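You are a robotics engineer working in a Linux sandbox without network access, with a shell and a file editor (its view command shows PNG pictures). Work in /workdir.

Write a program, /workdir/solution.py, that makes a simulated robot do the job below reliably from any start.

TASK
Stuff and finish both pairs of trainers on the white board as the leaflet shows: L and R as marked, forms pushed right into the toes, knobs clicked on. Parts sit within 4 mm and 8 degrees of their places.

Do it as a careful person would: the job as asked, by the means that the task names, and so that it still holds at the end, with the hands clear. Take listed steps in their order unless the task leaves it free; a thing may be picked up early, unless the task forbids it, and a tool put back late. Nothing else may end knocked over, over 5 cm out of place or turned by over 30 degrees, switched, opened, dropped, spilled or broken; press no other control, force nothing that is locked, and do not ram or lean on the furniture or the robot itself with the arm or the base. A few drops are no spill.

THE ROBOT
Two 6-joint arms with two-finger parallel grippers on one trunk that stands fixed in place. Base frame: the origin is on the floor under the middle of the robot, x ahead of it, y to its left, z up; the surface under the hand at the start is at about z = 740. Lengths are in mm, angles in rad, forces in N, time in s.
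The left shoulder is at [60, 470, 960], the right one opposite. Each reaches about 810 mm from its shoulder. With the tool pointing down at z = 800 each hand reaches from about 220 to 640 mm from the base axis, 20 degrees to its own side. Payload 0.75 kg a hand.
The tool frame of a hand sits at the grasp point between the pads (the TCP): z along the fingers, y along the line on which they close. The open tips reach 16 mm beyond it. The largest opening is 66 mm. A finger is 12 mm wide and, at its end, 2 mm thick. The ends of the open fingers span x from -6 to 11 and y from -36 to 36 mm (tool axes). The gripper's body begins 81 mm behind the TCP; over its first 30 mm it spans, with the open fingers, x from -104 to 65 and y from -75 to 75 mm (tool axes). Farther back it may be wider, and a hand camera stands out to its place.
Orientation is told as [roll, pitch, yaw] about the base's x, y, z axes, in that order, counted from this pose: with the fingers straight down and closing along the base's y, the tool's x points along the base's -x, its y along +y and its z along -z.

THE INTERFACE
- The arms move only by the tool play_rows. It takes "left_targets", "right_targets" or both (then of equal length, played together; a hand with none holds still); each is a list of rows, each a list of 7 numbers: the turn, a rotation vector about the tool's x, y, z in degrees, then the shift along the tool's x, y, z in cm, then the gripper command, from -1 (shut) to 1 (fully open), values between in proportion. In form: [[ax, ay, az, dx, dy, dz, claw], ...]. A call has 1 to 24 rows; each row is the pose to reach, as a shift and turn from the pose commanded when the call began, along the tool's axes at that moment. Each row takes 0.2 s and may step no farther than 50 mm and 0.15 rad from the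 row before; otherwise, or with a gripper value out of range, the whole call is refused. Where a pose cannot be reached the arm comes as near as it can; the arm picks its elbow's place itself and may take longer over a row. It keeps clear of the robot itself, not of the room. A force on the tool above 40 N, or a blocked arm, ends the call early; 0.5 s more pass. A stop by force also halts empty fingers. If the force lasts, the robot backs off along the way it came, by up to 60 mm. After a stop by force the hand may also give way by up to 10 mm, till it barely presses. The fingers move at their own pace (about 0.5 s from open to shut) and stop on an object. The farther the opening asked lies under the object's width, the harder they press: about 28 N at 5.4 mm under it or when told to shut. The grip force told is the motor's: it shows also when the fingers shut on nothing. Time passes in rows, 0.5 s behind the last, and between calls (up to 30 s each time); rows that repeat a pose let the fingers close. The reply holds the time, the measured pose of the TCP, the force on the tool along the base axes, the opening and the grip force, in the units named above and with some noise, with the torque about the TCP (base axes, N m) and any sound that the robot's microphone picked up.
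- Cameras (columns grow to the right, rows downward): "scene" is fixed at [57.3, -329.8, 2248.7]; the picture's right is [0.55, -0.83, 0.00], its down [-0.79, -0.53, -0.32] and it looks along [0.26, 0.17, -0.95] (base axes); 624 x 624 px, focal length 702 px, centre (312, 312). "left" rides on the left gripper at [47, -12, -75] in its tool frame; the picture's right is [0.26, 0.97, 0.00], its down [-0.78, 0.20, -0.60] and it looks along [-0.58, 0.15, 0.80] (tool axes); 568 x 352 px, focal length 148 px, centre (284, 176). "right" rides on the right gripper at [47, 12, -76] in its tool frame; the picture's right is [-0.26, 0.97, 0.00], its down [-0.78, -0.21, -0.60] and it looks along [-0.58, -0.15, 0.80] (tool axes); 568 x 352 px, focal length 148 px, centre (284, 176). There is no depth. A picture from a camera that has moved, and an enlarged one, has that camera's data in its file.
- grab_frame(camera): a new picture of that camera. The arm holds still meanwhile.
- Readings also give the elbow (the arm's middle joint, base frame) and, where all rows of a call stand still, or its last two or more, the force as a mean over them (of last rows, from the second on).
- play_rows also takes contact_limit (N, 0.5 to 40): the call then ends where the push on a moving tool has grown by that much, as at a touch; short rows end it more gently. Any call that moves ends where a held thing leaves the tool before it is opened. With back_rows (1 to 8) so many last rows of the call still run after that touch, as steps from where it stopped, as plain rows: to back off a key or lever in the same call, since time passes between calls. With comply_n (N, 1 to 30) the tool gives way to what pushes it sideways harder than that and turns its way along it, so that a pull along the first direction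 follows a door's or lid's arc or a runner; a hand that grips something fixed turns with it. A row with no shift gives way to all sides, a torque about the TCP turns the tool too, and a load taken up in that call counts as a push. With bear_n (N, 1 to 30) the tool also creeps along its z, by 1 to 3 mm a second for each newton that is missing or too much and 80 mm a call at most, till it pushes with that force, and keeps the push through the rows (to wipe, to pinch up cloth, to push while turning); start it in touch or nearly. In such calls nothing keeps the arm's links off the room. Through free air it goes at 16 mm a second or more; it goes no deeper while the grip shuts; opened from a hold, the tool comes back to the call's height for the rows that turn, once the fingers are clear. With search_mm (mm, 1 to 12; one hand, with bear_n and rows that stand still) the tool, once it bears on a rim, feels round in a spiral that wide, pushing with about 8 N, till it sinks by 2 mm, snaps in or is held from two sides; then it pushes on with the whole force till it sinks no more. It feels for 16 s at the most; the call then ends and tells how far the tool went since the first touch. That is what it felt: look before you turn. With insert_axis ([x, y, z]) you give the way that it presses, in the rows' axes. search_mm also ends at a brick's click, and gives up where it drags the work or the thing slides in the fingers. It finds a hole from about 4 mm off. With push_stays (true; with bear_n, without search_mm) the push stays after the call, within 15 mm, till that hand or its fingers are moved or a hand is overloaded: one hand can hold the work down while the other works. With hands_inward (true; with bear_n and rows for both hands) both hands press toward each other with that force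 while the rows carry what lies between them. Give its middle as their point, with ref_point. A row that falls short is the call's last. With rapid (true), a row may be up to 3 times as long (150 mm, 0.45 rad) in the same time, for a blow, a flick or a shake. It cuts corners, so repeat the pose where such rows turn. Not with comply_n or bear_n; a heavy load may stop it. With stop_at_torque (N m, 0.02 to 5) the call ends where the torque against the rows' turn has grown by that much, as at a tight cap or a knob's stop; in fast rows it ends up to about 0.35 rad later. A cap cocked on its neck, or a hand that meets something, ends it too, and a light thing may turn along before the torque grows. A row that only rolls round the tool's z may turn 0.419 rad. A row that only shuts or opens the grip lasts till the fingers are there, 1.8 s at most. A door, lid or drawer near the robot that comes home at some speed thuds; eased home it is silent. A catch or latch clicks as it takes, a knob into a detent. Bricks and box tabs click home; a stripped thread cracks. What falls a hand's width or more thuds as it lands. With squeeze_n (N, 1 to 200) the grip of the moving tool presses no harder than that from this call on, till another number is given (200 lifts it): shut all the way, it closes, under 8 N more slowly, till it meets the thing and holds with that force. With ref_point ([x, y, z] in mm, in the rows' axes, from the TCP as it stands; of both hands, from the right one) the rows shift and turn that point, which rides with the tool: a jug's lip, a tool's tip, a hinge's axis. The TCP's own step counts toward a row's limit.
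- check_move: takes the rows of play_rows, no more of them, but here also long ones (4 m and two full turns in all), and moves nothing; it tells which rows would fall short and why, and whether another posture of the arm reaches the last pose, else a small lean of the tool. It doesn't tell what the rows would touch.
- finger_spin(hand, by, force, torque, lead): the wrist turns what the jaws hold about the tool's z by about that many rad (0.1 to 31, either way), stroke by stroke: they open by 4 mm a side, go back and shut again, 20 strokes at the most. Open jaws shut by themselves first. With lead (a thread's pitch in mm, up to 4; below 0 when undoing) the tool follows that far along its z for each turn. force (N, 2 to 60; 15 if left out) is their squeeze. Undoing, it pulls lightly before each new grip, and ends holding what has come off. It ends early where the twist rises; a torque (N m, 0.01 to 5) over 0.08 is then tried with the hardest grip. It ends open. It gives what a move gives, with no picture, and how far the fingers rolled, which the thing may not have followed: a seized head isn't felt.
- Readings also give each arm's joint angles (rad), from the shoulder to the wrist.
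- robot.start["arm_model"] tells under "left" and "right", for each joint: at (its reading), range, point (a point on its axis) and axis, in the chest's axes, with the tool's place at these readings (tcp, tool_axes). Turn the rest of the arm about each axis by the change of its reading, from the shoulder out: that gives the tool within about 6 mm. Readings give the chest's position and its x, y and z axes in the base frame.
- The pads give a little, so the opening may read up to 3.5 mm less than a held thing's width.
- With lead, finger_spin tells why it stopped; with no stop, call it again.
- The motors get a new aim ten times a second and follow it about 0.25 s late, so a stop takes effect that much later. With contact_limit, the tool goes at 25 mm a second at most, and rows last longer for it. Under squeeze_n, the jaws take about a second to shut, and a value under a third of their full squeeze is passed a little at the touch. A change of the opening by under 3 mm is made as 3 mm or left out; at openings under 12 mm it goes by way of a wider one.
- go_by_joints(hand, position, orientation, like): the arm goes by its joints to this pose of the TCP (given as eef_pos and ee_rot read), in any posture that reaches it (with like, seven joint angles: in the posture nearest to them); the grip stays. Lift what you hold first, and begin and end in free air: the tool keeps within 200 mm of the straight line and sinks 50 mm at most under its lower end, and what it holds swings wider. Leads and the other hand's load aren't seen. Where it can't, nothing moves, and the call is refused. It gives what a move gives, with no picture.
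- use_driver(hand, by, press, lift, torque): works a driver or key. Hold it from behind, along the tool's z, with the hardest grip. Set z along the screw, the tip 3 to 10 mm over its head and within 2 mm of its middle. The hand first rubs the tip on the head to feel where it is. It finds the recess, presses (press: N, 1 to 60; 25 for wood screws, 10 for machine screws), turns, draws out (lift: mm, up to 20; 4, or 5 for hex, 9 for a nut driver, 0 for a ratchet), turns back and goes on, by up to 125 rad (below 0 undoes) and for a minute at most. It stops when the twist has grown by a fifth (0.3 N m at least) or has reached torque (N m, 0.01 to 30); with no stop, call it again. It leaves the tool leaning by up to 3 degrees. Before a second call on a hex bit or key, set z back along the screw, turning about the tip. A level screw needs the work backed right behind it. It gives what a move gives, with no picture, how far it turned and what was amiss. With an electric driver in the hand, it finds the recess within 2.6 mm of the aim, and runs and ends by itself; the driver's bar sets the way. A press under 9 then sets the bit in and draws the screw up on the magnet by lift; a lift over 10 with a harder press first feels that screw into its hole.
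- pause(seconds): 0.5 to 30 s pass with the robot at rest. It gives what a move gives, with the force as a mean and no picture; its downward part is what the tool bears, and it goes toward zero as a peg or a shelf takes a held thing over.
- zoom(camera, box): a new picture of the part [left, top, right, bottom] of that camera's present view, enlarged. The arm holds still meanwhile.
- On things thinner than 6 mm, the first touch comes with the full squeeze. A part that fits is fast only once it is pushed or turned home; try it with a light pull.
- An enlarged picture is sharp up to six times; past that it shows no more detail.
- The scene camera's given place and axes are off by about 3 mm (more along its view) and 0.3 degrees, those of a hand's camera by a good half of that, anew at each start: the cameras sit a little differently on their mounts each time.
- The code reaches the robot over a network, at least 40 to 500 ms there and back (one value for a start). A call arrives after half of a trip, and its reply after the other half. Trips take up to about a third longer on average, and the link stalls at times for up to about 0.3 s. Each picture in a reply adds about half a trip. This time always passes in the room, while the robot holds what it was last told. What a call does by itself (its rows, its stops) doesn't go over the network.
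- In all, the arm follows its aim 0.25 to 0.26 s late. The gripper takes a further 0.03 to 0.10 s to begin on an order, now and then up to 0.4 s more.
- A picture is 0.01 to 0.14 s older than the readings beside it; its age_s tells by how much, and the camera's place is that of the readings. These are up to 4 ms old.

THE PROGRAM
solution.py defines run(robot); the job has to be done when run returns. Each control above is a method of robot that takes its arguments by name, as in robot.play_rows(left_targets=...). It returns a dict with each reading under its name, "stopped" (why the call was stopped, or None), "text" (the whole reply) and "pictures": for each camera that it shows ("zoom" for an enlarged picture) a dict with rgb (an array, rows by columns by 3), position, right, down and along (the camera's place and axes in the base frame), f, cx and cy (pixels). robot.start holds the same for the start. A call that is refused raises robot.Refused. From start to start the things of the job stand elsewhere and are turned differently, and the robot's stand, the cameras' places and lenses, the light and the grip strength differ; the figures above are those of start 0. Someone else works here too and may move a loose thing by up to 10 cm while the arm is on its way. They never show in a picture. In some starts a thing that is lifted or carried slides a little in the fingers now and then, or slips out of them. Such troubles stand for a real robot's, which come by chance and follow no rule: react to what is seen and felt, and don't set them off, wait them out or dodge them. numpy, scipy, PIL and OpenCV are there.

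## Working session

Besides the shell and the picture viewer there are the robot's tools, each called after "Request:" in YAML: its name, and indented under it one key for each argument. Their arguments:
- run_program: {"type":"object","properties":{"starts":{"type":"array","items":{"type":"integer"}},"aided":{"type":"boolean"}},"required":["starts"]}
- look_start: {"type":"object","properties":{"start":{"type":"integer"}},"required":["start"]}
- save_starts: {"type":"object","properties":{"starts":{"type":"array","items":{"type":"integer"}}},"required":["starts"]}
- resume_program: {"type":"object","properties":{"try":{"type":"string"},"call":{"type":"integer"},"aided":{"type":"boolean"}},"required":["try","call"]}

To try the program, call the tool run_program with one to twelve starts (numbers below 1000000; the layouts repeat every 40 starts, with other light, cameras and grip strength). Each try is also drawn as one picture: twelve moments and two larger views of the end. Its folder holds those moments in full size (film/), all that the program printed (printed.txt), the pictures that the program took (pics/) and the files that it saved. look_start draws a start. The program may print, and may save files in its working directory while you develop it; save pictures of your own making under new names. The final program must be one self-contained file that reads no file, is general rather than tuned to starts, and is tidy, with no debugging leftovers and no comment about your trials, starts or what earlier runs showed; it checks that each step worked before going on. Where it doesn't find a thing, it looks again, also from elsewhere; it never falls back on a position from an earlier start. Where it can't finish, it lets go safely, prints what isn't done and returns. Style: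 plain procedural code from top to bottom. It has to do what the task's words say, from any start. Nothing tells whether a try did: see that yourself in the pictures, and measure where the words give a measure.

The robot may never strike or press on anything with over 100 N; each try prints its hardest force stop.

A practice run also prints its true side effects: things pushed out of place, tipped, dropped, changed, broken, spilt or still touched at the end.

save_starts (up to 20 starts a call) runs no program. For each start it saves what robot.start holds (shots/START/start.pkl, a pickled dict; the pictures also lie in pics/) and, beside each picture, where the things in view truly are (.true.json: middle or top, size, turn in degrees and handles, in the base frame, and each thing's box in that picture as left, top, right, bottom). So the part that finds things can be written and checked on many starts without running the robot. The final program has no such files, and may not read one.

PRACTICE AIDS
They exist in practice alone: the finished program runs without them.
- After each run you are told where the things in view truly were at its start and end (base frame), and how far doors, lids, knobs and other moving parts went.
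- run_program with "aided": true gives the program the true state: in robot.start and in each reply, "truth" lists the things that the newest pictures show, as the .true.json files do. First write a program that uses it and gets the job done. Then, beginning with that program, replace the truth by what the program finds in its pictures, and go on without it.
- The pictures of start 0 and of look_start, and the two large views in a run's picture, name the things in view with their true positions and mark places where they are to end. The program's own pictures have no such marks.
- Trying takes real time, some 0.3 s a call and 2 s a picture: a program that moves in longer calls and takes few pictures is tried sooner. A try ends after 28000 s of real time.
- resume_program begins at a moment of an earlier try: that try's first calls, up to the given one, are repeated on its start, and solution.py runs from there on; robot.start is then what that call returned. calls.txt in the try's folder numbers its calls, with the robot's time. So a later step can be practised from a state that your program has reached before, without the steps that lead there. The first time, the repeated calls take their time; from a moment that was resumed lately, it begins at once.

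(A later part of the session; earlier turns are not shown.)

```bash
cd /workdir && cat src/5_room.py src/6_plan.py
```

```text
# ---------------------------------------------------------------- keeping clear
# The room is a map of heights. Widened by each radius, it tells how far a point is from everything.

CELL, MAP_CORNER, MAP_SHAPE = 2.5, np.array([-100.0, -900.0]), (440, 720)
RADII = np.array([0, 2.5, 5, 7.5, 10, 15, 20], np.float32)
SLOT, SLOT_TOP, PEG_TOP = 119.0, 31.0, 36.0
PEGS = {"black": (-110.0, 100.0), "orange": (-110.0, -100.0)}


def shell(low, high, step=10.0):
    points = block(low, high, step)
    return points[((points == low) | (points == high)).any(1)]


def hand_shape(hand, opening):
    """Points on the fingers, their rail, the two cameras and the wrist, in the tool frame."""
    fingers = [(x, side * (opening / 2 + y), 16 - s) for s in range(0, 90, 6) for side in (-1, 1)
               for x in np.linspace(max(-3 - 0.47 * s, -28), min(7 + 0.38 * s, 33), 2 + s // 12)
               for y in (0, min(2 + 0.45 * s, 32))]
    y = 12 * SIDE[hand]
    return np.vstack([fingers, shell((-25, -80, -99), (28, 80, -73)), shell((-112, -25, -138), (-55, 25, -95)),
                      shell((38, y - 12, -95), (65, y + 12, -70)), shell((-35, -35, -220), (22, 35, -99), 14)])


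def bare_room():
    """The heights of the table, the board, the leaflet, the benches beside and the robot's stand."""
    cells = MAP_CORNER + CELL * grid(*map(np.arange, MAP_SHAPE))
    x, y = (apply(inv(S.board), np.c_[cells, np.zeros(len(cells))])[:, :2]).T
    from_base = np.hypot(cells[:, 0] - 60, abs(cells[:, 1]) - 470)
    layers = [BOARD_TOP * ((abs(x) < 129) & (abs(y) < 203)), SLOT_TOP * ((abs(x - SLOT) < 8) & (abs(y) < 31)),
              PEG_TOP * (np.hypot(x - PEGS["black"][0], abs(y) - PEGS["black"][1]) < 5),
              np.clip(2.1 * (x - 135), 0, 290) * (abs(y) < 320), 100 * (abs(y) > 680), 600 * (x > 400),
              (PLATE[1] - TABLE) * (cells[:, 0] < PLATE[0]), 120 * (from_base < 110), 230 * (from_base < 70)]
    return TABLE + np.max(layers, axis=0).reshape(MAP_SHAPE).astype(np.float32)


def cells_of(points):
    i = np.clip(((points[..., :2] - MAP_CORNER) / CELL + 0.5).astype(int), 0, np.array(MAP_SHAPE) - 1)
    return i[..., 0], i[..., 1]


def room_without(*left_out, floor=0.0):
    """The widened height maps with all things but some, and nothing lower than floor over the table."""
    heights = np.maximum(S.room, np.float32(TABLE + floor))
    for thing in S.things:
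        if all(thing is not other for other in left_out):
            points = solid_of(thing)
            np.maximum.at(heights, cells_of(points), points[:, 2].astype(np.float32))
    discs = [cv2.getStructuringElement(cv2.MORPH_ELLIPSE, (int(2 * r / CELL) + 1,) * 2) for r in RADII]
    return np.stack([cv2.dilate(heights, disc) for disc in discs], -1)


def clearance(room, poses, points, lift=0.0):
    """How far the points stay from everything at each pose, up to the largest radius."""
    placed = apply_each(poses, points).astype(np.float32)
    over = (placed[..., 2] + np.float32(lift))[..., None] - room[cells_of(placed)]
    return np.minimum(over, RADII).max(-1).min(-1)


def hand_clearance(room, hand, poses, opening):
    """The hand's clearance; the fingertips may come right down to what they reach for."""
    points = hand_shape(hand, opening)
    return clearance(room, poses, points, np.clip(0.2 * (points[:, 2] + 24), 0, 8))


# ---------------------------------------------------------------- routes through free air

def raised_path(hand, start, end, rise, turn):
    """Up by rise, across and down. With a turn the hand keeps its tilt, else the wrist's joints turn evenly."""
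    u = np.linspace(-0.25, 1.25, 73)
    t, up = np.clip(u, 0, 1), np.clip(3 - 4 * abs(u - 0.5), 0, 1)
    even = start + t[:, None] * (end - start)
    poses = forward(hand, even)
    w = wrist(hand, poses)
    longest = max(norm(w).max(), 590)
    w[:, 2] += rise * up
    w *= np.minimum(1, longest / norm(w))[:, None]
    R = poses[:, :3, :3]
    if turn is not None:
        R = rz(turn * t) @ R[0]
        R = Rotation.from_rotvec(t[:, None] * rotvec(poses[-1] @ pose(R[-1].T))).as_matrix() @ R
    path = inverse(hand, pose(R, shoulder(hand) + w + HAND * R[..., 2]))
    return path if turn is not None else np.c_[path[:, :3], even[:, 3:]]


def route(hand, start, end, room, opening, cargo=None, level=False):
    """The lowest clear way between two postures as rows of joint angles, slower near things; or None."""
    turns = [None]
    if level:
        short = heading(forward(hand, end) @ inv(forward(hand, start)))
        turns = [short, short - 2 * np.pi * np.sign(short)]
    for rise in (0, 25, 55, 90, 130, 190):
        for turn in turns:
            path = raised_path(hand, start, end, rise, turn)
            if not allowed(path).all() and allowed(start) or abs(np.diff(path, axis=0)).max() > 0.45:
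                continue
            poses = true_tool(hand, path)
            gaps = hand_clearance(room, hand, poses, opening)
            if cargo is not None:
                gaps = np.minimum(gaps, clearance(room, poses, cargo))
            if gaps[12:-12].min() < 10 or gaps[:12].min() < min(gaps[0], 10) - 3 or gaps[-12:].min() < min(gaps[-1], 10) - 3:
                continue
            pace = np.max([apart(poses[1:], poses[:-1]) / np.clip(2.2 * gaps[1:], 16, 44),
                           norm(rotvec(inv(poses[:-1]) @ poses[1:])) / 0.13, abs(np.diff(path, axis=0)).max(1) / 0.25], 0)
            along = np.r_[0, np.cumsum(pace + 1e-6)]
            return resample(path, along, np.linspace(0, along[-1], int(along[-1]) + 2)[1:])
    return None


# ---------------------------------------------------------------- grips
# A grip is the hand's pose in the frame of the thing.

HOVER = 55.0


def pinch(x, z, toward, lean):
    """Fingers closing level about an upright axis at x, with their lowest corner at height z."""
    s = np.sin(lean)
    return flat(x, 0, toward, z) @ shift(10 * s, 0, 5 * abs(s)) @ tool((0, 0, 0), 0.0, lean) @ inv(TIP)


def grips_of(thing):
    """The ways to hold a thing, what each costs, the opening to come with and the widths that it may read."""
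    if thing.kind == "form":
        lean, roll = grid((40, 47, 54), (0, 180)).T
        poses = tool((6.5, 0, 8), 0.0, lean * DEG, roll * DEG) @ inv(TIP)
        toward, tilt = grid((0, 180), (0, 20)).T
        return SimpleNamespace(poses=np.r_[poses, pinch(4, 4, toward * DEG, tilt * DEG)], opening=66, widths=(49, 59),
                               costs=np.r_[(lean - 40) / 14 + roll / 180, 0.2 + 0 * tilt], finishing=len(poses))
    if thing.kind == "card":
        face, lean, skew = grid((0, 180), (25, 35, 44, 50, 55), (0, -8, 8, -14, 14, -19, 19)).T * DEG
        poses = pose(rz(face) @ ry(-lean) @ rx(skew) @ DOWN, (0, 0, 70)) @ shift(-2, 0, 25 * abs(np.sin(skew)) - 12)
        return SimpleNamespace(poses=poses, opening=66, widths=(43, 52), costs=(lean - 0.7) ** 2 + 15 * skew ** 2, finishing=None)
    toward, lean = grid(np.arange(0, 360, 15), (-35, -20, 0, 12, 24, 30, 35, 40, 46, 54)).T * DEG
    costs = 2 * (lean - 0.2) ** 2
    if thing.kind != "shoe":
        return SimpleNamespace(poses=pinch(0, 7 if thing.kind == "ring" else 1.5, toward, lean), opening=35, widths=(22.5, 28.5), costs=costs, finishing=None)
    if thing.knob:
        return SimpleNamespace(poses=pinch(POST[0], KNOB_ON + 1.5, toward, lean), opening=35, widths=(22.5, 28.5), costs=costs, finishing=None)
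    return SimpleNamespace(poses=pinch(POST[0], 68, toward, lean), opening=33,
                           widths=(16, 22.5), costs=costs, finishing=None)


# ---------------------------------------------------------------- places
# A place is the path of a thing's poses from free air to where it is let go, and what using it costs.

def place(path, cost=0.0):
    return SimpleNamespace(path=np.array(path), cost=cost)


def from_over(T, cost=0.0, height=HOVER):
    return place([shift(z=height) @ T, T], cost)


def bay_pose(bay):
    return S.board @ flat(3.3, BAY_Y[bay], 0.0, BAY_FLOOR)


def form_places(shoe):
    """Nose down into the collar, then forward under the tongue; rolled if the arm needs that to reach."""
    x, z, pitch = np.array([(-68, 125, 45), (-68, 92, 45), (-58, 78, 45), (-45, 72, 40), (-35, 70, 35), (-15, 70, 35)]).T
    return [place(shoe.pose @ shift(x, -14 * roll, z + 12 * abs(roll)) @ pose(rx(roll) @ ry(pitch * DEG)), 8 * abs(roll))
            for roll in np.array([0, -7, 7, -14, 14, -20, 20]) * DEG]


def knob_places(shoe):
    return [from_over(shoe.pose @ flat(POST[0], 0, yaw, KNOB_ON), height=30) for yaw in np.arange(24) * np.pi / 12]


def ring_places(colour):
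    """Down the peg, or only part of the way where the hand has no room."""
    return [from_over(S.board @ flat(*PEGS[colour], yaw, z), (z - 18) / 10, 54 - z)
            for z, yaw in grid((18, 27), np.arange(24) * np.pi / 12)]


def card_places():
    """Into the slot; where the arm falls short of that, tipped so that one corner goes in first."""
    places = []
    for face, tip, back in grid((0, 180), (0, -7, 7, -13, 13, -18, 18), (0, 3)) * DEG:
        corner = 25 * np.sign(tip)
        depth = 6 if tip or back else 12
        T = S.board @ shift(SLOT, -0.98 * corner, SLOT_TOP - depth) @ pose(rx(tip) @ ry(-back)) @ shift(y=corner)
        places.append(from_over(T @ pose(rz(face)), 6 * abs(tip) + 15 * back, depth + 14))
    return places


def resting_places(thing, room, goal):
    """Free places where a thing can be set down to be taken anew, none of them its goal."""
    if thing.kind == "card":
        return []
    turns = np.arange(0, 360, 30) if thing.kind in ("shoe", "form") else [0]
    spots = [(*spot, 0) for spot in grid((-203, -185, -167, -130, -90, -45, 10, 65, 120), np.arange(-550, 551, 50), turns)]
    if thing.kind == "shoe":
        spots += list(grid([3.3], BAY_Y, (0, 180), [BAY_FLOOR]))
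        spots += list(grid((-35, 0, 35), BAY_Y, (60, 90, 120, -60, -90, -120), [BOARD_TOP]))
    x, y, yaw, z = np.array(spots).T
    on_board = flat(x, y, yaw * DEG, z)
    poses, points = S.board @ on_board, SOLID[thing.kind][::11]
    footprint = apply_each(on_board, points)
    free = room[cells_of(apply_each(poses, points))][..., 4].max(1) < TABLE + 1 + BOARD_TOP * (z > 0)
    free &= (footprint[..., 0].min(1) > -232) & (abs(footprint[..., 1]).max(1) < 590)
    free &= (apart(poses, goal) > 20) | (abs(wrap(heading(poses) - heading(goal))) > 0.5)
    return [from_over(T, apart(T, thing.pose) / 600 + 0.5 * (T[2, 3] > TABLE + 12)) for T in poses[free]]


# ---------------------------------------------------------------- planning

REGRIP = 3.0


def strain(hand, paths):
    """What it costs an arm to follow paths (along the first axis): more near its limits, endless beyond them."""
    q = joints_for(hand, paths)
    slack = np.minimum(q - LOW - [0, 0, 0.06, 0, 0.1, 0], HIGH - q - 0.04).min(0)
    cost = np.sum([1, 1, 3, 1, 2, 1] * np.clip(1 - slack / [0.1, 0.1, 0.4, 0.2, 0.25, 0.2], 0, 1) ** 2, -1)
    return np.where((slack > 0).all(-1) & (np.ptp(q, axis=0) < 1.2).all(-1), cost, np.inf)


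def crowding(gap):
    return np.where(gap < 2.4, np.inf, np.clip(10 - gap, 0, 10) ** 2 / 20)


def cheapest_legs(costs, ends):
    """The cheapest way from place 0 to a place with a finite end cost, as its cost and up to four (from, to, hold)."""
    to_go, steps = ends, []
    for _ in range(4):
        onward = costs + to_go[:, None]
        through = costs + onward.min(0) + REGRIP
        hold, better = through.argmin(1), through.min(1) < to_go
        steps.append((better, hold, onward.argmin(0)[hold]))
        to_go = np.minimum(to_go, through.min(1))
    legs, here = [], 0
    for better, hold, to in steps[::-1]:
        if better[here]:
            legs.append((here, to[here], hold[here]))
            here = to[here]
    return to_go[0], legs


def plan(thing, goals, host=None):
    """The first leg of the best way to get a thing to one of its goals, or None.

    A hold is a hand with a grip. The host is the thing that it goes into, which the fingers may come close to.
    """
    grips, room = grips_of(thing), room_without(thing)
    inner_room = room if host is None else room_without(thing, host)
    hands = np.repeat(list(SIDE), len(grips.costs))
    held, cargo = np.tile(grips.poses, (2, 1, 1)), SOLID[thing.kind][::7]
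    places, costs, checked = [], [], set()

    def add(more):
        for spot in more:
            paths = spot.path[:, None] @ grips.poses
            places.append(spot)
            costs.append(np.concatenate([strain(hand, paths) + (grips.costs + spot.cost) / 2 for hand in SIDE]))

    def check(i):
        checked.add(i)
        for hand in SIDE:
            k = np.flatnonzero(np.isfinite(costs[i]) & (hands == hand))
            gaps = hand_clearance(inner_room if 0 < i <= len(goals) else room, hand, places[i].path[1:, None] @ held[k], grips.opening)
            costs[i][k] += crowding(gaps.min(0))

    def way(a, b, k):
        ends = [joints_for(hands[k], places[i].path[0] @ held[k]) for i in (a, b)]
        return route(hands[k], *ends, room, grips.widths[1], apply(inv(held[k]), cargo), thing.kind == "shoe")

    def best():
        for _ in range(300):
            ends = np.array([spot.cost / 2 if 0 < i <= len(goals) else np.inf for i, spot in enumerate(places)])
            cost, legs = cheapest_legs(np.array(costs), ends)
            fresh = {i for leg in legs for i in leg[:2]} - checked
            for i in fresh:
                check(i)
            if not fresh:
                blocked = [leg for leg in legs if way(*leg) is None]
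                if not blocked:
                    return cost, legs
                costs[blocked[0][1]][blocked[0][2]] = np.inf
        return np.inf, []

    add([from_over(thing.pose), *goals])
    for cost in costs[1:]:
        cost.reshape(2, -1)[:, grips.finishing or len(grips.costs):] = np.inf
    cost, legs = best()
    if cost > 2 * REGRIP:
        add(resting_places(thing, room, goals[0].path[-1]))
        cost, legs = best()
    if not legs:
        return None
    _, to, k = legs[0]
    return SimpleNamespace(thing=thing, cost=cost, hand=str(hands[k]), grip=held[k], grips=grips, path=places[to].path,
                           origin=thing.pose, last=len(legs) == 1, legs=[(str(hands[k]), k % len(grips.costs), places[b].path[-1]) for a, b, k in legs])


# Paths of the shut fingertips in a shoe: x, z and forward lean in degrees.
# A stroke presses on the form and drags it; the push goes in behind it and lifts the tongue as it follows.
STROKES = [((-55, 90, lean), (-62, 58, lean), (-62, 41, lean), (-31, 45, lean), (-35, 64, lean + 5),
            (-40, 41, lean + 6), (-26, 41, 20)) for lean in (10, 1)]
PUSH = ((-42, 90, 20), (-42, 60, 20), (-42, 41, 20), (-26, 41, 20), (-30, 41, 20), (-30, 23, 18), (-21.5, 22.3, 22),
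        (-18, 27.5, 26), (-14, 33, 30), (-9.5, 38.6, 34), (-4.3, 44, 38), (-1, 44, 38), (-35, 48, 22))


def finger_path(steps, aside, yaw):
    """The hand's poses in a shoe for a path of the fingertips, leaning aside and turned about the collar."""
    x, z, lean = np.array(steps, float).T
    turned = shift(x - 12, 0, 56) @ pose(rz(yaw) @ rx(aside)) @ shift(12, 0, (z - 56) / np.cos(aside))
    return turned @ tool((0, 0, 0), 0.0, lean * DEG, np.pi) @ inv(TIP)


def plan_fingers(shoe, choices):
    """The cost, the hand and its poses in the shoe that best follow one of the paths."""
    ways = grid(range(len(choices)), np.arange(-24, 25, 6) * DEG, np.arange(-21, 22, 7) * DEG)
    paths = np.stack([finger_path(choices[int(i)], aside, yaw) for i, aside, yaw in ways], 1)
    room, found = room_without(shoe), []
    for hand in SIDE:
        costs = strain(hand, shoe.pose @ paths) + ways[:, 0] + 20 * ways[:, 1] ** 2 + 15 * ways[:, 2] ** 2
        k = np.flatnonzero(np.isfinite(costs))
        costs[k] += crowding(hand_clearance(room, hand, shoe.pose @ paths[:, k], 0).min(0))
        found.append((costs.min(), hand, paths[:, costs.argmin()], ways[costs.argmin()] / [1, DEG, DEG]))
    return min(found, key=lambda f: f[0])
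```

```bash
cd /workdir && cat src/7_go.py src/8_job.py
```

```text
# ---------------------------------------------------------------- going about

def park_angles(hand):
    return inverse(hand, tool([130, -720 * SIDE[hand], 1020], -1.3 * SIDE[hand]))


def travel(hand, end):
    """Go to a posture by a clear route. An empty hand keeps above all that might lie on the table."""
    arm, leg = S.arm[hand], S.arm[hand].leg
    if leg is None:
        path = route(hand, arm.q, end, room_without(floor=100), 66)
    else:
        path = route(hand, arm.q, end, room_without(leg.thing), leg.grips.widths[1],
                     apply(inv(leg.grip), SOLID[leg.thing.kind][::7]), leg.thing.kind == "shoe")
    if path is None:
        raise Trouble("the %s hand has no clear way" % hand)
    follow(hand, path)
    if arm.lost:
        jump(hand, end)


def park(*hands):
    for hand in hands:
        if abs(S.arm[hand].q - park_angles(hand)).max() > 0.1:
            travel(hand, park_angles(hand))


def reach(hand, T, opening=None):
    """Bring a hand to a pose in free air, with the other one out of the way."""
    park(*SIDE.keys() - {hand})
    if opening is not None:
        S.arm[hand].claw = opening / 33 - 1
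    travel(hand, joints_for(hand, T))


def calibrate(hand):
    """Learn the arm's errors by looking at the empty board from several postures."""
    arm, middle = S.arm[hand], apply(S.board, [-30, -40 * SIDE[hand], TOP])
    way, room = bearing(hand, middle), room_without(floor=100)
    for aside, lean, roll in np.array([(0, 35, 0), (55, 35, -10), (0, 12, 70), (-55, 35, 10), (-35, 45, -50), (30, 45, 70),
                                       (0, 15, -30), (-30, 25, 0), (30, 25, 0), (0, 20, 30), (-70, 25, 0), (70, 25, 0)]) * DEG:
        T = tool(middle, way + aside, lean, roll) @ shift(z=-165 / np.cos(lean) ** 0.7)
        T = shift(*-max(norm(wrist(hand, T)) - 580, 0) * np.array([np.cos(way), np.sin(way), 0])) @ T
        if len(arm.sightings) < 7 and np.isfinite(strain(hand, T[None])) and hand_clearance(room, hand, T, 66) >= 15:
            reach(hand, T)
            view = look(hand, box_corners(S.board, (-130, -205, 0), (130, 205, 20)))
            sight_board(hand, view, (0.14, 0.07, 0.04, 0.03, 0)[min(len(arm.sightings), 4)])
    if len(arm.sightings) < 4:
        raise Trouble("the %s camera does not find the board" % hand)


# ---------------------------------------------------------------- keeping track of things

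def all_found():
    return not any(lacking(kind) for kind in ("shoe", "form", "knob", "ring", "card"))


def lose(thing):
    """Give up the known place of a loose thing, and of the stand that it is in."""
    for stand in known("stand"):
        if thing.kind == "card" and apart(stand.pose, thing.pose) < 12:
            forget(stand)
    if not thing.form and not thing.knob:
        forget(thing)


def look_from_above(spot):
    """A view of the table around a spot from whichever hand gets there best, or None."""
    poses = flat(*spot[:2], np.arange(24) * np.pi / 12) @ tool((-130, 0, 230), 0.0, -10 * DEG)
    room = room_without(floor=100)
    costs = np.array([strain(hand, poses[None]) + crowding(hand_clearance(room, hand, poses, 66) - 10) for hand in SIDE])
    if not np.isfinite(costs.min()):
        return None
    side, k = np.unravel_index(costs.argmin(), costs.shape)
    reach(list(SIDE)[side], poses[k], 66)
    return look(list(SIDE)[side], box_corners(flat(*spot[:2]), (-120, -120, 0), (120, 120, 40)))


def survey():
    """Find what is lacking: in the scene camera's view, then from above, beginning where that view is hidden."""
    park(*SIDE)
    view = look_over_table()
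    for thing in [t for t in S.things if t.kind != "stand" and not t.placed]:
        fit = refine([view], thing, thing.pose)
        if fit.shown > 30 and fit.share < 0.35:
            lose(thing)
    find_loose(view)
    spots = apply(S.board, grid((-170, -30, 90), np.arange(-520, 521, 130), [0]))
    seen = [in_view(view, *pixels(view, spot + block((-60, -60, 5), (60, 60, 5), 15))).mean() for spot in spots]
    for spot in spots[np.argsort(seen + 0.003 * spots[:, 0])]:
        view = None if all_found() else look_from_above(spot)
        if view is not None:
            find_loose(view)


def sight(hand, thing, radius=7):
    """Measure a thing anew with the hand's camera. Tells whether it was there."""
    region = box_corners(thing.pose, (-10, -25, 55), (85, 25, 75)) if thing.kind == "shoe" else solid_of(thing)
    view = look(hand, np.vstack([region + 15, region - 15]))
    leg = S.arm[hand].leg
    if leg is not None:
        hide(view, apply(where(hand) @ inv(leg.grip), SOLID[leg.thing.kind] * 1.05))
    return locate(view, thing, radius) or locate(view, thing, 18)


def confirm(hand, thing):
    if not sight(hand, thing):
        lose(thing)
        raise Trouble("the %s is not where it was" % name_of(thing))


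# ---------------------------------------------------------------- picking up and setting down

def go_over(leg):
    """Hover over the thing and check where it is."""
    reach(leg.hand, shift(z=HOVER) @ leg.thing.pose @ leg.grip, leg.grips.opening)
    confirm(leg.hand, leg.thing)


def check_hold(leg):
    if not leg.grips.widths[0] < S.arm[leg.hand].width < leg.grips.widths[1]:
        raise Trouble("the %s is not held" % name_of(leg.thing))


def come_down(hand, T):
    glide(hand, shift(z=12) @ T)
    settle(hand, shift(z=12) @ T)
    glide(hand, T, step=5)


def take(leg, lift=HOVER):
    """Grip the thing that the hand hovers over and lift it."""
    hand, thing, arm = leg.hand, leg.thing, S.arm[leg.hand]
    T = thing.pose @ leg.grip
    come_down(hand, T)
    settle(hand, T, 1.5, 2)
    miss = (inv(T) @ where(hand))[:3, 3]
    if norm(miss) > 5:
        raise Trouble("something keeps the hand from the %s" % name_of(thing))
    leg.grip, leg.origin, arm.leg = leg.grip @ shift(miss[0], 0, miss[2]), thing.pose, leg
    set_claw(hand, 0)
    check_hold(leg)
    arm.load = float(thing.kind == "shoe")
    glide(hand, shift(z=min(lift, 20)) @ T, step=6)
    glide(hand, shift(z=lift) @ T)
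    check_hold(leg)


def fetch(leg):
    """Pick the thing up and carry it to the start of its path."""
    take(leg)
    reach(leg.hand, leg.path[0] @ leg.grip)
    check_hold(leg)


def let_go(leg, T, away):
    """Open the fingers on the thing at pose T and withdraw to where it would have the pose away."""
    arm = S.arm[leg.hand]
    set_claw(leg.hand, leg.grips.opening)
    leg.thing.pose, arm.leg, arm.load = T, None, 0.0
    glide(leg.hand, away @ leg.grip, step=9)


def set_down(leg, T):
    come_down(leg.hand, T @ leg.grip)
    S.arm[leg.hand].load = 0.0
    settle(leg.hand, T @ leg.grip, 1.0)
    check_hold(leg)
    let_go(leg, T, shift(z=HOVER) @ T)


def advance(leg):
    """Do one leg. Tells whether the thing now hangs over its goal."""
    if leg is None:
        raise Trouble("no grip and no way are free")
    go_over(leg)
    fetch(leg)
    if not leg.last:
        set_down(leg, leg.path[-1])
    return leg.last


def seek(leg, entry, end):
    """Lower the held thing from before an opening into it, trying around where it snags. Gives the hand's pose there."""
    hand, angle = leg.hand, np.arange(19) * 2.4
    for aside in shift(*(1.5 * np.sqrt(np.arange(19)) * [np.cos(angle), np.sin(angle)])):
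        glide(hand, aside @ entry @ leg.grip, step=8)
        settle(hand, aside @ entry @ leg.grip, 0.9)
        T = aside @ end @ leg.grip
        glide(hand, shift(z=-1.5) @ T, step=3)
        check_hold(leg)
        if where(hand)[2, 3] < T[2, 3] + 3:
            return T
    raise Trouble("the %s does not go in" % name_of(leg.thing))


def recover():
    """Put back what is held, clear the hands and look again."""
    for hand, arm in S.arm.items():
        leg = arm.leg
        if leg is not None:
            try:
                check_hold(leg)
                reach(hand, shift(z=HOVER) @ leg.origin @ leg.grip)
                set_down(leg, leg.origin)
            except Trouble:
                arm.leg, arm.load = None, 0.0
                lose(leg.thing)
                set_claw(hand, leg.grips.opening)
    survey()


# ---------------------------------------------------------------- the steps
# Each of them does one round of work and tells whether the step is done.

PAIRS = (("black", "L"), ("black", "R"), ("orange", "L"), ("orange", "R"))


def the(kind, *which):
    if not known(kind, *which):
        raise Trouble("the %s is not to be seen" % " ".join([*which, kind]))
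    return known(kind, *which)[0]


def shoe_of(bay):
    return the("shoe", *PAIRS[bay])


def is_near(T, goal, distance, angle):
    return norm((T - goal)[:2, 3]) < distance and abs(wrap(heading(T) - heading(goal))) < angle


def seat_shoe(bay):
    """Bring a shoe to its bay, look at it there and set it right."""
    shoe, goal = shoe_of(bay), bay_pose(bay)
    leg = plan(shoe, [from_over(goal)])
    if leg is None:
        raise Trouble("no way is free for the %s" % name_of(shoe))
    go_over(leg)
    shoe.placed = is_near(shoe.pose, goal, 2.0, 2.5 * DEG) and sits_level(shoe.pose)
    if shoe.placed:
        return True
    if is_near(shoe.pose, goal, 10, 6 * DEG):
        take(leg, 12)
        set_down(leg, goal)
    else:
        fetch(leg)
        set_down(leg, leg.path[-1])
    return False


def pass_ahead():
    """Move the orange left shoe to its own side now, if the black pair would bar its way."""
    shoe, goal = shoe_of(2), bay_pose(2)
    second, now = shoe_of(1), shoe_of(1).pose
    second.pose = bay_pose(1)
    later = plan(shoe, [from_over(goal)])
    second.pose = now
    if later is not None and later.cost < 11:
        return True
    spots = [spot for spot in resting_places(shoe, room_without(shoe), goal)
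             if is_near(spot.path[-1], S.board @ shift(y=-320), 130, 35 * DEG)]
    leg = plan(shoe, spots) if spots else None
    if leg is None or advance(leg) and not set_down(leg, leg.path[-1]):
        return True
    return False


def leg_for(kind, places, bay):
    """The next leg for a form or knob for a bay, shared out so that the later bays are served well too."""
    the(kind)
    shoes = [shoe_of(i) for i in range(bay, 4)]
    legs = [[plan(thing, places(shoe), shoe) for thing in known(kind)] for shoe in shoes]
    costs = np.array([[40 if leg is None else leg.cost for leg in row] for row in legs], float)
    costs[0] = 1.2 * costs[0] - 1000
    return legs[0][linear_sum_assignment(costs)[1][0]]


def put_form(bay):
    """Slip a form into the shoe, round end first."""
    shoe, leg = shoe_of(bay), leg_for("form", form_places, bay)
    if not advance(leg):
        return False
    path = leg.path @ leg.grip
    settle(leg.hand, path[0])
    glide(leg.hand, *path[1:], step=5)
    if apart(where(leg.hand), path[-1]) > 8:
        glide(leg.hand, *path[-2::-1], step=6)
        raise Trouble("the form jams in the %s" % name_of(shoe))
    check_hold(leg)
    forget(leg.thing)
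    shoe.form = True
    let_go(leg, leg.path[-1], leg.path[0])
    return True


def fingers_into(shoe, choices):
    """Bring shut fingers over the collar; gives the hand and its path in the shoe."""
    cost, hand, path, way = plan_fingers(shoe, choices)
    if not np.isfinite(cost):
        raise Trouble("no hand gets into the %s" % name_of(shoe))
    reach(hand, shoe.pose @ path[0], 0)
    confirm(hand, shoe)
    return hand, path


def fingertip(hand, shoe):
    return (inv(shoe.pose) @ where(hand) @ TIP)[:3, 3]


def drag_form(bay):
    """Stroke the form forward until the fingers drop in behind it, and push it under the tongue."""
    shoe = shoe_of(bay)
    hand, (outside, over, down, ahead, up, *push) = fingers_into(shoe, STROKES)
    for _ in range(16):
        glide(hand, shoe.pose @ over, step=9)
        glide(hand, shoe.pose @ down, step=4)
        if fingertip(hand, shoe)[2] < 45:
            glide(hand, *shoe.pose @ push, step=4)
            glide(hand, shoe.pose @ up, shoe.pose @ outside, step=8)
            return True
        glide(hand, shoe.pose @ ahead, step=16)
        glide(hand, shoe.pose @ up, step=8)
        sight(hand, shoe)
    glide(hand, shoe.pose @ outside)
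    raise Trouble("the form does not move in the %s" % name_of(shoe))


def push_form(bay):
    """Push the form right into the toe, and check how deep the fingers got."""
    shoe = shoe_of(bay)
    hand, path = fingers_into(shoe, [PUSH])
    glide(hand, *shoe.pose @ path[1:3], step=6)
    if fingertip(hand, shoe)[2] > 45:
        glide(hand, shoe.pose @ path[0])
        return drag_form(bay) and False
    glide(hand, shoe.pose @ path[3], step=4)
    sight(hand, shoe)
    glide(hand, *shoe.pose @ path[4:6], step=3)
    if fingertip(hand, shoe)[2] < 28:
        glide(hand, *shoe.pose @ path[6:-1], step=3)
    deepest = where(hand)
    glide(hand, *shoe.pose @ path[[-1, 0]], step=7)
    confirm(hand, shoe)
    return (inv(shoe.pose) @ deepest @ TIP)[0, 3] > -6.5


def click_knob(bay):
    """Set a knob on the shoe's post and press until it is heard to snap."""
    shoe, leg = shoe_of(bay), leg_for("knob", knob_places, bay)
    if not advance(leg):
        return False
    end = inv(shoe.pose) @ leg.path[-1]
    sight(leg.hand, shoe, 4)
    end = shoe.pose @ end
    S.snapped = False
    T = seek(leg, shift(z=14) @ end, shift(z=1) @ end)
    for beyond in (22, 30, 38, 46):
        if not S.snapped:
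            glide(leg.hand, shift(z=-beyond) @ T, step=4)
    glide(leg.hand, shift(z=1) @ where(leg.hand))
    if not S.snapped:
        glide(leg.hand, leg.path[0] @ leg.grip, step=6)
        raise Trouble("the knob does not click on the %s" % name_of(shoe))
    forget(leg.thing)
    shoe.knob = True
    let_go(leg, end, shift(z=HOVER) @ end)
    return True


def slide_in(thing, places, rim, rest):
    """Bring the ring or the card over its peg or slot, lower it past the rim, let go and look at it."""
    leg = plan(thing, places)
    if not advance(leg):
        return False
    end = leg.path[-1]
    lowest = apply(end, SOLID[thing.kind])[:, 2].min()
    seek(leg, shift(z=TABLE + rim + 4 - lowest) @ end, end)
    let_go(leg, rest, leg.path[0])
    thing.placed = sight(leg.hand, thing, 4) and is_near(thing.pose, rest, 4, 8 * DEG)
    return True


def hang_ring(colour):
    return slide_in(the("ring", colour), ring_places(colour), PEG_TOP, S.board @ shift(*PEGS[colour], BOARD_TOP))


def slot_card():
    return slide_in(the("card"), card_places(), SLOT_TOP, S.board @ shift(SLOT, 0, BOARD_TOP))


def get_ready():
    for hand in SIDE:
        jump(hand, park_angles(hand))
    if not find_board():
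        raise Trouble("the board is not to be seen")
    S.room = bare_room()
    for hand in SIDE:
        calibrate(hand)
    survey()
    return True


def list_steps():
    """The job in the leaflet's order: what is to be done, the step and its arguments."""
    names = ["the %s %s trainer" % pair for pair in PAIRS]
    steps = [("finding the board and the parts", get_ready)]
    for bay, name in enumerate(names):
        steps += [("making way", pass_ahead)] * (bay == 1) + [(name + " in its bay", seat_shoe, bay)]
    for bay, name in enumerate(names):
        steps += [("a form in the toe of " + name, step, bay) for step in (put_form, drag_form, push_form, seat_shoe)]
    for bay, name in enumerate(names):
        steps += [("a knob on " + name, step, bay) for step in (click_knob, seat_shoe)]
    steps += [("the %s ring on its peg" % colour, hang_ring, colour) for colour in PEGS]
    return steps + [("the card in its slot", slot_card)]


def persist(step, *arguments):
    """Repeat a step until it is done, starting afresh after trouble. Tells whether it got done."""
    troubles, muddled = 0, False
    for _ in range(14):
        try:
            if muddled:
                recover()
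            muddled = False
            if step(*arguments):
                return True
        except (Trouble, S.robot.Refused) as trouble:
            print("Trouble:", trouble)
            troubles, muddled = troubles + 1, True
            if troubles > 4:
                break
    return False


def run(robot):
    start_arms(robot)
    start_cameras()
    S.things, steps = [], list_steps()
    while steps and persist(*steps[0][1:]):
        steps.pop(0)
    park(*SIDE)
    print("Not done: " + "; ".join(dict.fromkeys(step[0] for step in steps)) if steps else "All done.")
```

```bash
cd /workdir; cat j.sh k.sh lg.sh build.sh; cat exp/job.py; ls exp; cat exp/f6.py
```

```text
#!/bin/bash
# ./j.sh [STOP] [RUN STEP] : development build of the whole job
cd /workdir
if [ -n "$2" ]; then R="('$2', $3)"; grep "CHECKPOINT $(printf %02d $3) " runs/$2/log.txt; else R=None; fi
(echo "RESUME = $R; STOP = ${1:-99}; FORCE_AIDED = True"; cat exp/job.py) > /tmp/e.py; ./build.sh /tmp/e.py
#!/bin/bash
# ./k.sh NAME RUN STEP : job harness + exp/NAME.py (defines trial()) from a checkpoint
cd /workdir
grep "CHECKPOINT $(printf %02d $3) " runs/$2/log.txt
(echo "RESUME = ('$2', $3); STOP = 99; FORCE_AIDED = True"; cat exp/job.py exp/$1.py) > /tmp/e.py; ./build.sh /tmp/e.py
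#!/bin/bash
# ./lg.sh [START] : log of the newest run
r=$(ls -d /workdir/runs/*_start${1:-*} | tail -1); grep -v CHECKPOINT $r/log.txt | sed 's/truth-me/t-m/; s/  */ /g; s/\. /./g' | cut -c1-${W:-190}
#!/bin/bash
# ./build.sh exp/NAME.py -> solution.py (development build);  ./build.sh -> final build
cd /workdir
if [ -n "$1" ]; then cat src/*.py dev_tail.py "$1" > solution.py; else cat src/*.py > solution.py; fi
python3 -m py_compile solution.py && wc -l solution.py
# full job with logging; RESUME = (run, checkpoint) continues from a checkpoint
def nearest_truth(kind, p):
    name = {'shoe': 'trainer'}.get(kind, kind)
    ts = truths(name) if S.robot.truth else []
    return min(ts, key=lambda t: norm(np.array(t['centre']) - p)) if ts else None
MID = dict(shoe=47, form=16, knob=5.75, ring=7, card=37.5, stand=9)
def vs_truth(kind, T):
    p = apply(T, [0, 0, MID[kind]]); t = nearest_truth(kind, p)
    if t is None: return ''
    c = np.array(t['centre']) + OFF
    yaw = wrap(heading(T) - (t['yaw'] + 90) * DEG) / DEG
    if kind == 'card': yaw = (yaw + 90) % 180 - 90
    return 'truth-me %s' % np.round(c - p, 1) + (' yaw %.1f' % -yaw if kind in ('shoe', 'form', 'card') else '') + ' tilt %d/%d' % (t['tilt'], np.arccos(min(1, T[2, 2])) / DEG)
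def rel(T):
    D = inv(S.board) @ T
    return '(%.1f %.1f %.1f @%.1f)' % (*D[:3, 3], heading(D) / DEG)
OFF = np.zeros(3)
def wrapped(name, after=None, before=None):
    f = globals()[name]
    def g(*a, **k):
        if before: before(*a)
        out = f(*a, **k)
        if after: after(out, *a)
        return out
    g.__name__ = name
    globals()[name] = g
LAST = {}
def in_shoe(shoe):
    if not S.robot.truth: return ''
    s = nearest_truth('shoe', shoe.pose[:3, 3] + [0, 0, 47]); f = nearest_truth('form', apply(shoe.pose, [10, 0, 35]))
    if s is None: return ''
    out = 'shoe %s tilt %d' % (rel(shift(*OFF) @ true_pose(s)), s['tilt'])
    if f is not None:
        c = apply(inv(true_pose(s)), f['centre'])
        if norm(c) < 120 and abs(c[1]) < 40: c[1] += {'L': -0.7, 'R': 0.7}[shoe.side]; out += ' form %s yaw %.0f tilt %d' % (np.round(c, 1), wrap((f['yaw'] - s['yaw']) * DEG) / DEG, f['tilt'])
    return out
def peek(hand, tag):
    if AIDED: keep(look(hand, box_corners(where(hand), (-50, -55, -10), (50, 55, 60))), tag)
def set_off():
    global OFF
    d = [apply(t.pose, [0, 0, MID[t.kind]]) - nearest_truth(t.kind, t.pose[:3, 3])['centre'] for t in S.things if t.kind in ('knob', 'ring', 'form')] if S.robot.truth else []
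    if d and not hasattr(S, 'off'): S.off = np.r_[np.median(d, 0)[:2], 0]
    OFF = getattr(S, 'off', OFF)
def instrument():
    wrapped('look', lambda v, *a: LAST.update(view=v))
    wrapped('look_over_table', lambda v: keep(v, 'table'))
    wrapped('refine', lambda f, *a: LAST.update(fit=f))
    wrapped('calibrate', lambda o, h: log('cal', h, len(S.arm[h].sightings), np.round([norm((true_tool(h, q) @ true_seat(h))[:3, 3] - seen[:3, 3]) for q, seen, w in S.arm[h].sightings], 1)))
    def after_survey(o):
        if AIDED: look('scene'); set_off()
        log('survey', all_found(), rel(np.eye(4)), ' '.join(name_of(t).replace(' ', '_') + rel(t.pose) for t in S.things) if not all_found() else '', 'off', OFF)
    wrapped('survey', after_survey)
    wrapped('look_from_above', lambda v, spot: (log('lookout', spot, v is not None), v is not None and keep(v, 'lookout')))
    def after_sight(ok, hand, thing, *a):
        v, f = LAST['view'], LAST['fit']; v.thing = pickle.loads(pickle.dumps(thing)); v.before = LAST['pose']; v.board = S.board; keep(v, 'sight_' + thing.kind)
        log('  sight', name_of(thing), ok, '%d/%d' % (f.met, f.shown), rel(thing.pose), 'moved %s' % np.round((thing.pose - LAST['pose'])[:2, 3], 1), vs_truth(thing.kind, thing.pose))
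    wrapped('sight', after_sight, lambda hand, thing, *a: LAST.update(pose=thing.pose))
    wrapped('go_over', before=lambda leg: log(' leg', name_of(leg.thing), 'cost %.1f' % leg.cost, [(h[0], int(k), rel(T)) for h, k, T in leg.legs]))
    def held(leg, tag):
        peek(leg.hand, tag); log('  ' + tag, 'width', S.arm[leg.hand].width, 'q', S.arm[leg.hand].q, vs_truth(leg.thing.kind, where(leg.hand) @ inv(leg.grip)) if AIDED else '')
    wrapped('fetch', lambda o, leg: held(leg, 'held'))
    wrapped('seek', lambda T, leg, a, b: (log('  seek aside', np.round((T - b @ leg.grip)[:2, 3], 1), 'lag %.1f' % (where(leg.hand) - T)[2, 3]), held(leg, 'in')))
    wrapped('let_go', before=lambda leg, T, away: log('  let go', diff(where(leg.hand), T @ leg.grip), S.arm[leg.hand].width))
    wrapped('drag_form', lambda o, b: log('  dragged', in_shoe(shoe_of(b))))
    wrapped('plan_fingers', lambda o, *a: log('  fingers', '%.1f' % o[0], o[1], o[3]))
    def after_tip(p, hand, shoe):
        peek(hand, 'tip'); log('  tip', np.round(p, 1), in_shoe(shoe))
    wrapped('recover', before=lambda: log('RECOVER'))
    global print
    print = lambda *a: (log(*a), _print(*a))
def experiment(robot):
    global AIDED
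    AIDED = bool(robot.start.get('truth')) or RESUME is not None and FORCE_AIDED
    if RESUME:
        restore(robot, '/workdir/runs/%s/ck_%02d.pkl' % RESUME); first = RESUME[1]; set_off()
    else:
        start_arms(Counter(robot)); start_cameras(); S.things = []; first = 0
    instrument()
    if 'trial' in globals(): return trial()
    steps = list_steps()
    for i in range(first, min(len(steps), STOP)):
        if i > first: checkpoint('%02d' % i)
        log('STEP', i, steps[i][1].__name__, steps[i][2:], 'cpu %.0f' % time.process_time())
        ok = persist(*steps[i][1:])
        if AIDED and steps[i][1].__name__ in ('put_form', 'drag_form', 'push_form', 'click_knob'):
            keep(look('scene', box_corners(bay_pose(steps[i][2]), (-120, -60, 0), (120, 60, 90))), 'after'); log('  AFTER', in_shoe(shoe_of(steps[i][2])))
        if not ok:
            print('FAILED at', i, steps[i][0]); break
    park(*SIDE)
    keep(look('scene', box_corners(S.board, (-150, -220, 0), (150, 220, 90))), 'end')
    if AIDED:
        for t in known('shoe'): log('END', name_of(t), in_shoe(t))
        for t in S.robot.truth:
            if t['name'].split()[-1] in ('knob', 'ring', 'card'): log('END', t['name'], rel(shift(*OFF) @ true_pose(t)), t['tilt'])

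def state(hand, shoe):
    F = np.round(S.robot.last.get(hand + '_ft_force', 0))
    peek(hand, 'tip'); t1 = S.robot.truth
    s = shift(*OFF) @ true_pose(nearest_truth('shoe', shoe.pose[:3, 3] + [0, 0, 47]))
    tg = [t for t in t1 if 'tongue' in t['name'] and norm(np.array(t['centre']) - apply(s, [2, 0, 65])) < 40]
    return 'F %s tip %s true %s tongue %s %s' % (F, np.round(fingertip(hand, shoe), 1), np.round((inv(s) @ where(hand) @ TIP)[:3, 3], 1), [x for k, x in tg[0].items() if k in TONGUE_KEYS] if tg else '?', in_shoe(shoe))
TONGUE_KEYS = ('now',)
common.py
e1.py
e10.py
e11.py
e12.py
e13.py
e14.py
e15.py
e16.py
e17.py
e18.py
e19.py
e2.py
e20.py
e21.py
e22.py
e23.py
e24.py
e25.py
e26.py
e3.py
e4.py
e5.py
e6.py
e7.py
e8.py
e9.py
f1.py
f2.py
f3.py
f4.py
f5.py
f6.py
job.py
OPEN = 12
def one(bay):
    shoe = shoe_of(bay); outer = 1 if shoe.side == 'L' else -1
    hand, (outside, over, down, ahead, up, *push) = fingers_into(shoe, STROKES)
    aside = 3 * outer - 4 * SIDE[hand]
    for _ in range(16):
        glide(hand, shoe.pose @ over, step=9)
        glide(hand, shoe.pose @ down, step=4)
        a = fingertip(hand, shoe)
        if a[2] < 45: break
        glide(hand, shoe.pose @ shift(y=aside) @ ahead, step=16)
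        b = fingertip(hand, shoe)
        glide(hand, shoe.pose @ up, step=8)
        sight(hand, shoe)
        log('STROKE %.1f' % aside, np.round(a), np.round(b), in_shoe(shoe))
        aside += np.clip(0.7 * (3 * outer - (b - a)[1]), -2, 2)
    glide(hand, shoe.pose @ over, step=9); set_claw(hand, OPEN); glide(hand, shoe.pose @ down, step=4)
    log('behind', S.arm[hand].width, state(hand, shoe))
    glide(hand, *shoe.pose @ push, step=4); log('level', state(hand, shoe))
    glide(hand, shoe.pose @ up, shoe.pose @ outside, step=8)
    steps = PUSH[:11] + ((-11, 44, 37), (-4.5, 42.5, 38), (-11, 44, 37), PUSH[-1])
    cost, hand, path, way = plan_fingers(shoe, [steps])
    reach(hand, shoe.pose @ path[0], OPEN); confirm(hand, shoe)
    glide(hand, *shoe.pose @ path[1:4], step=6)
    sight(hand, shoe)
    glide(hand, *shoe.pose @ path[4:6], step=3); log('low', state(hand, shoe))
    D = shoe.pose @ shift(y=-2 * outer)
    glide(hand, shoe.pose @ path[6], *D @ path[7:10], step=3); log('arc', state(hand, shoe))
    glide(hand, *D @ path[10:12], step=3); log('back', state(hand, shoe))
    glide(hand, D @ path[12], step=3); log('deep', state(hand, shoe))
    glide(hand, *D @ path[[13, 14, 0]], step=6)
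    reach(hand, shoe.pose @ tool((-60, 0, 116), 0., 15 * DEG), 66); look(hand); log('RESULT', in_shoe(shoe))
def trial():
    one((RESUME[1] - 6) // 4)
```

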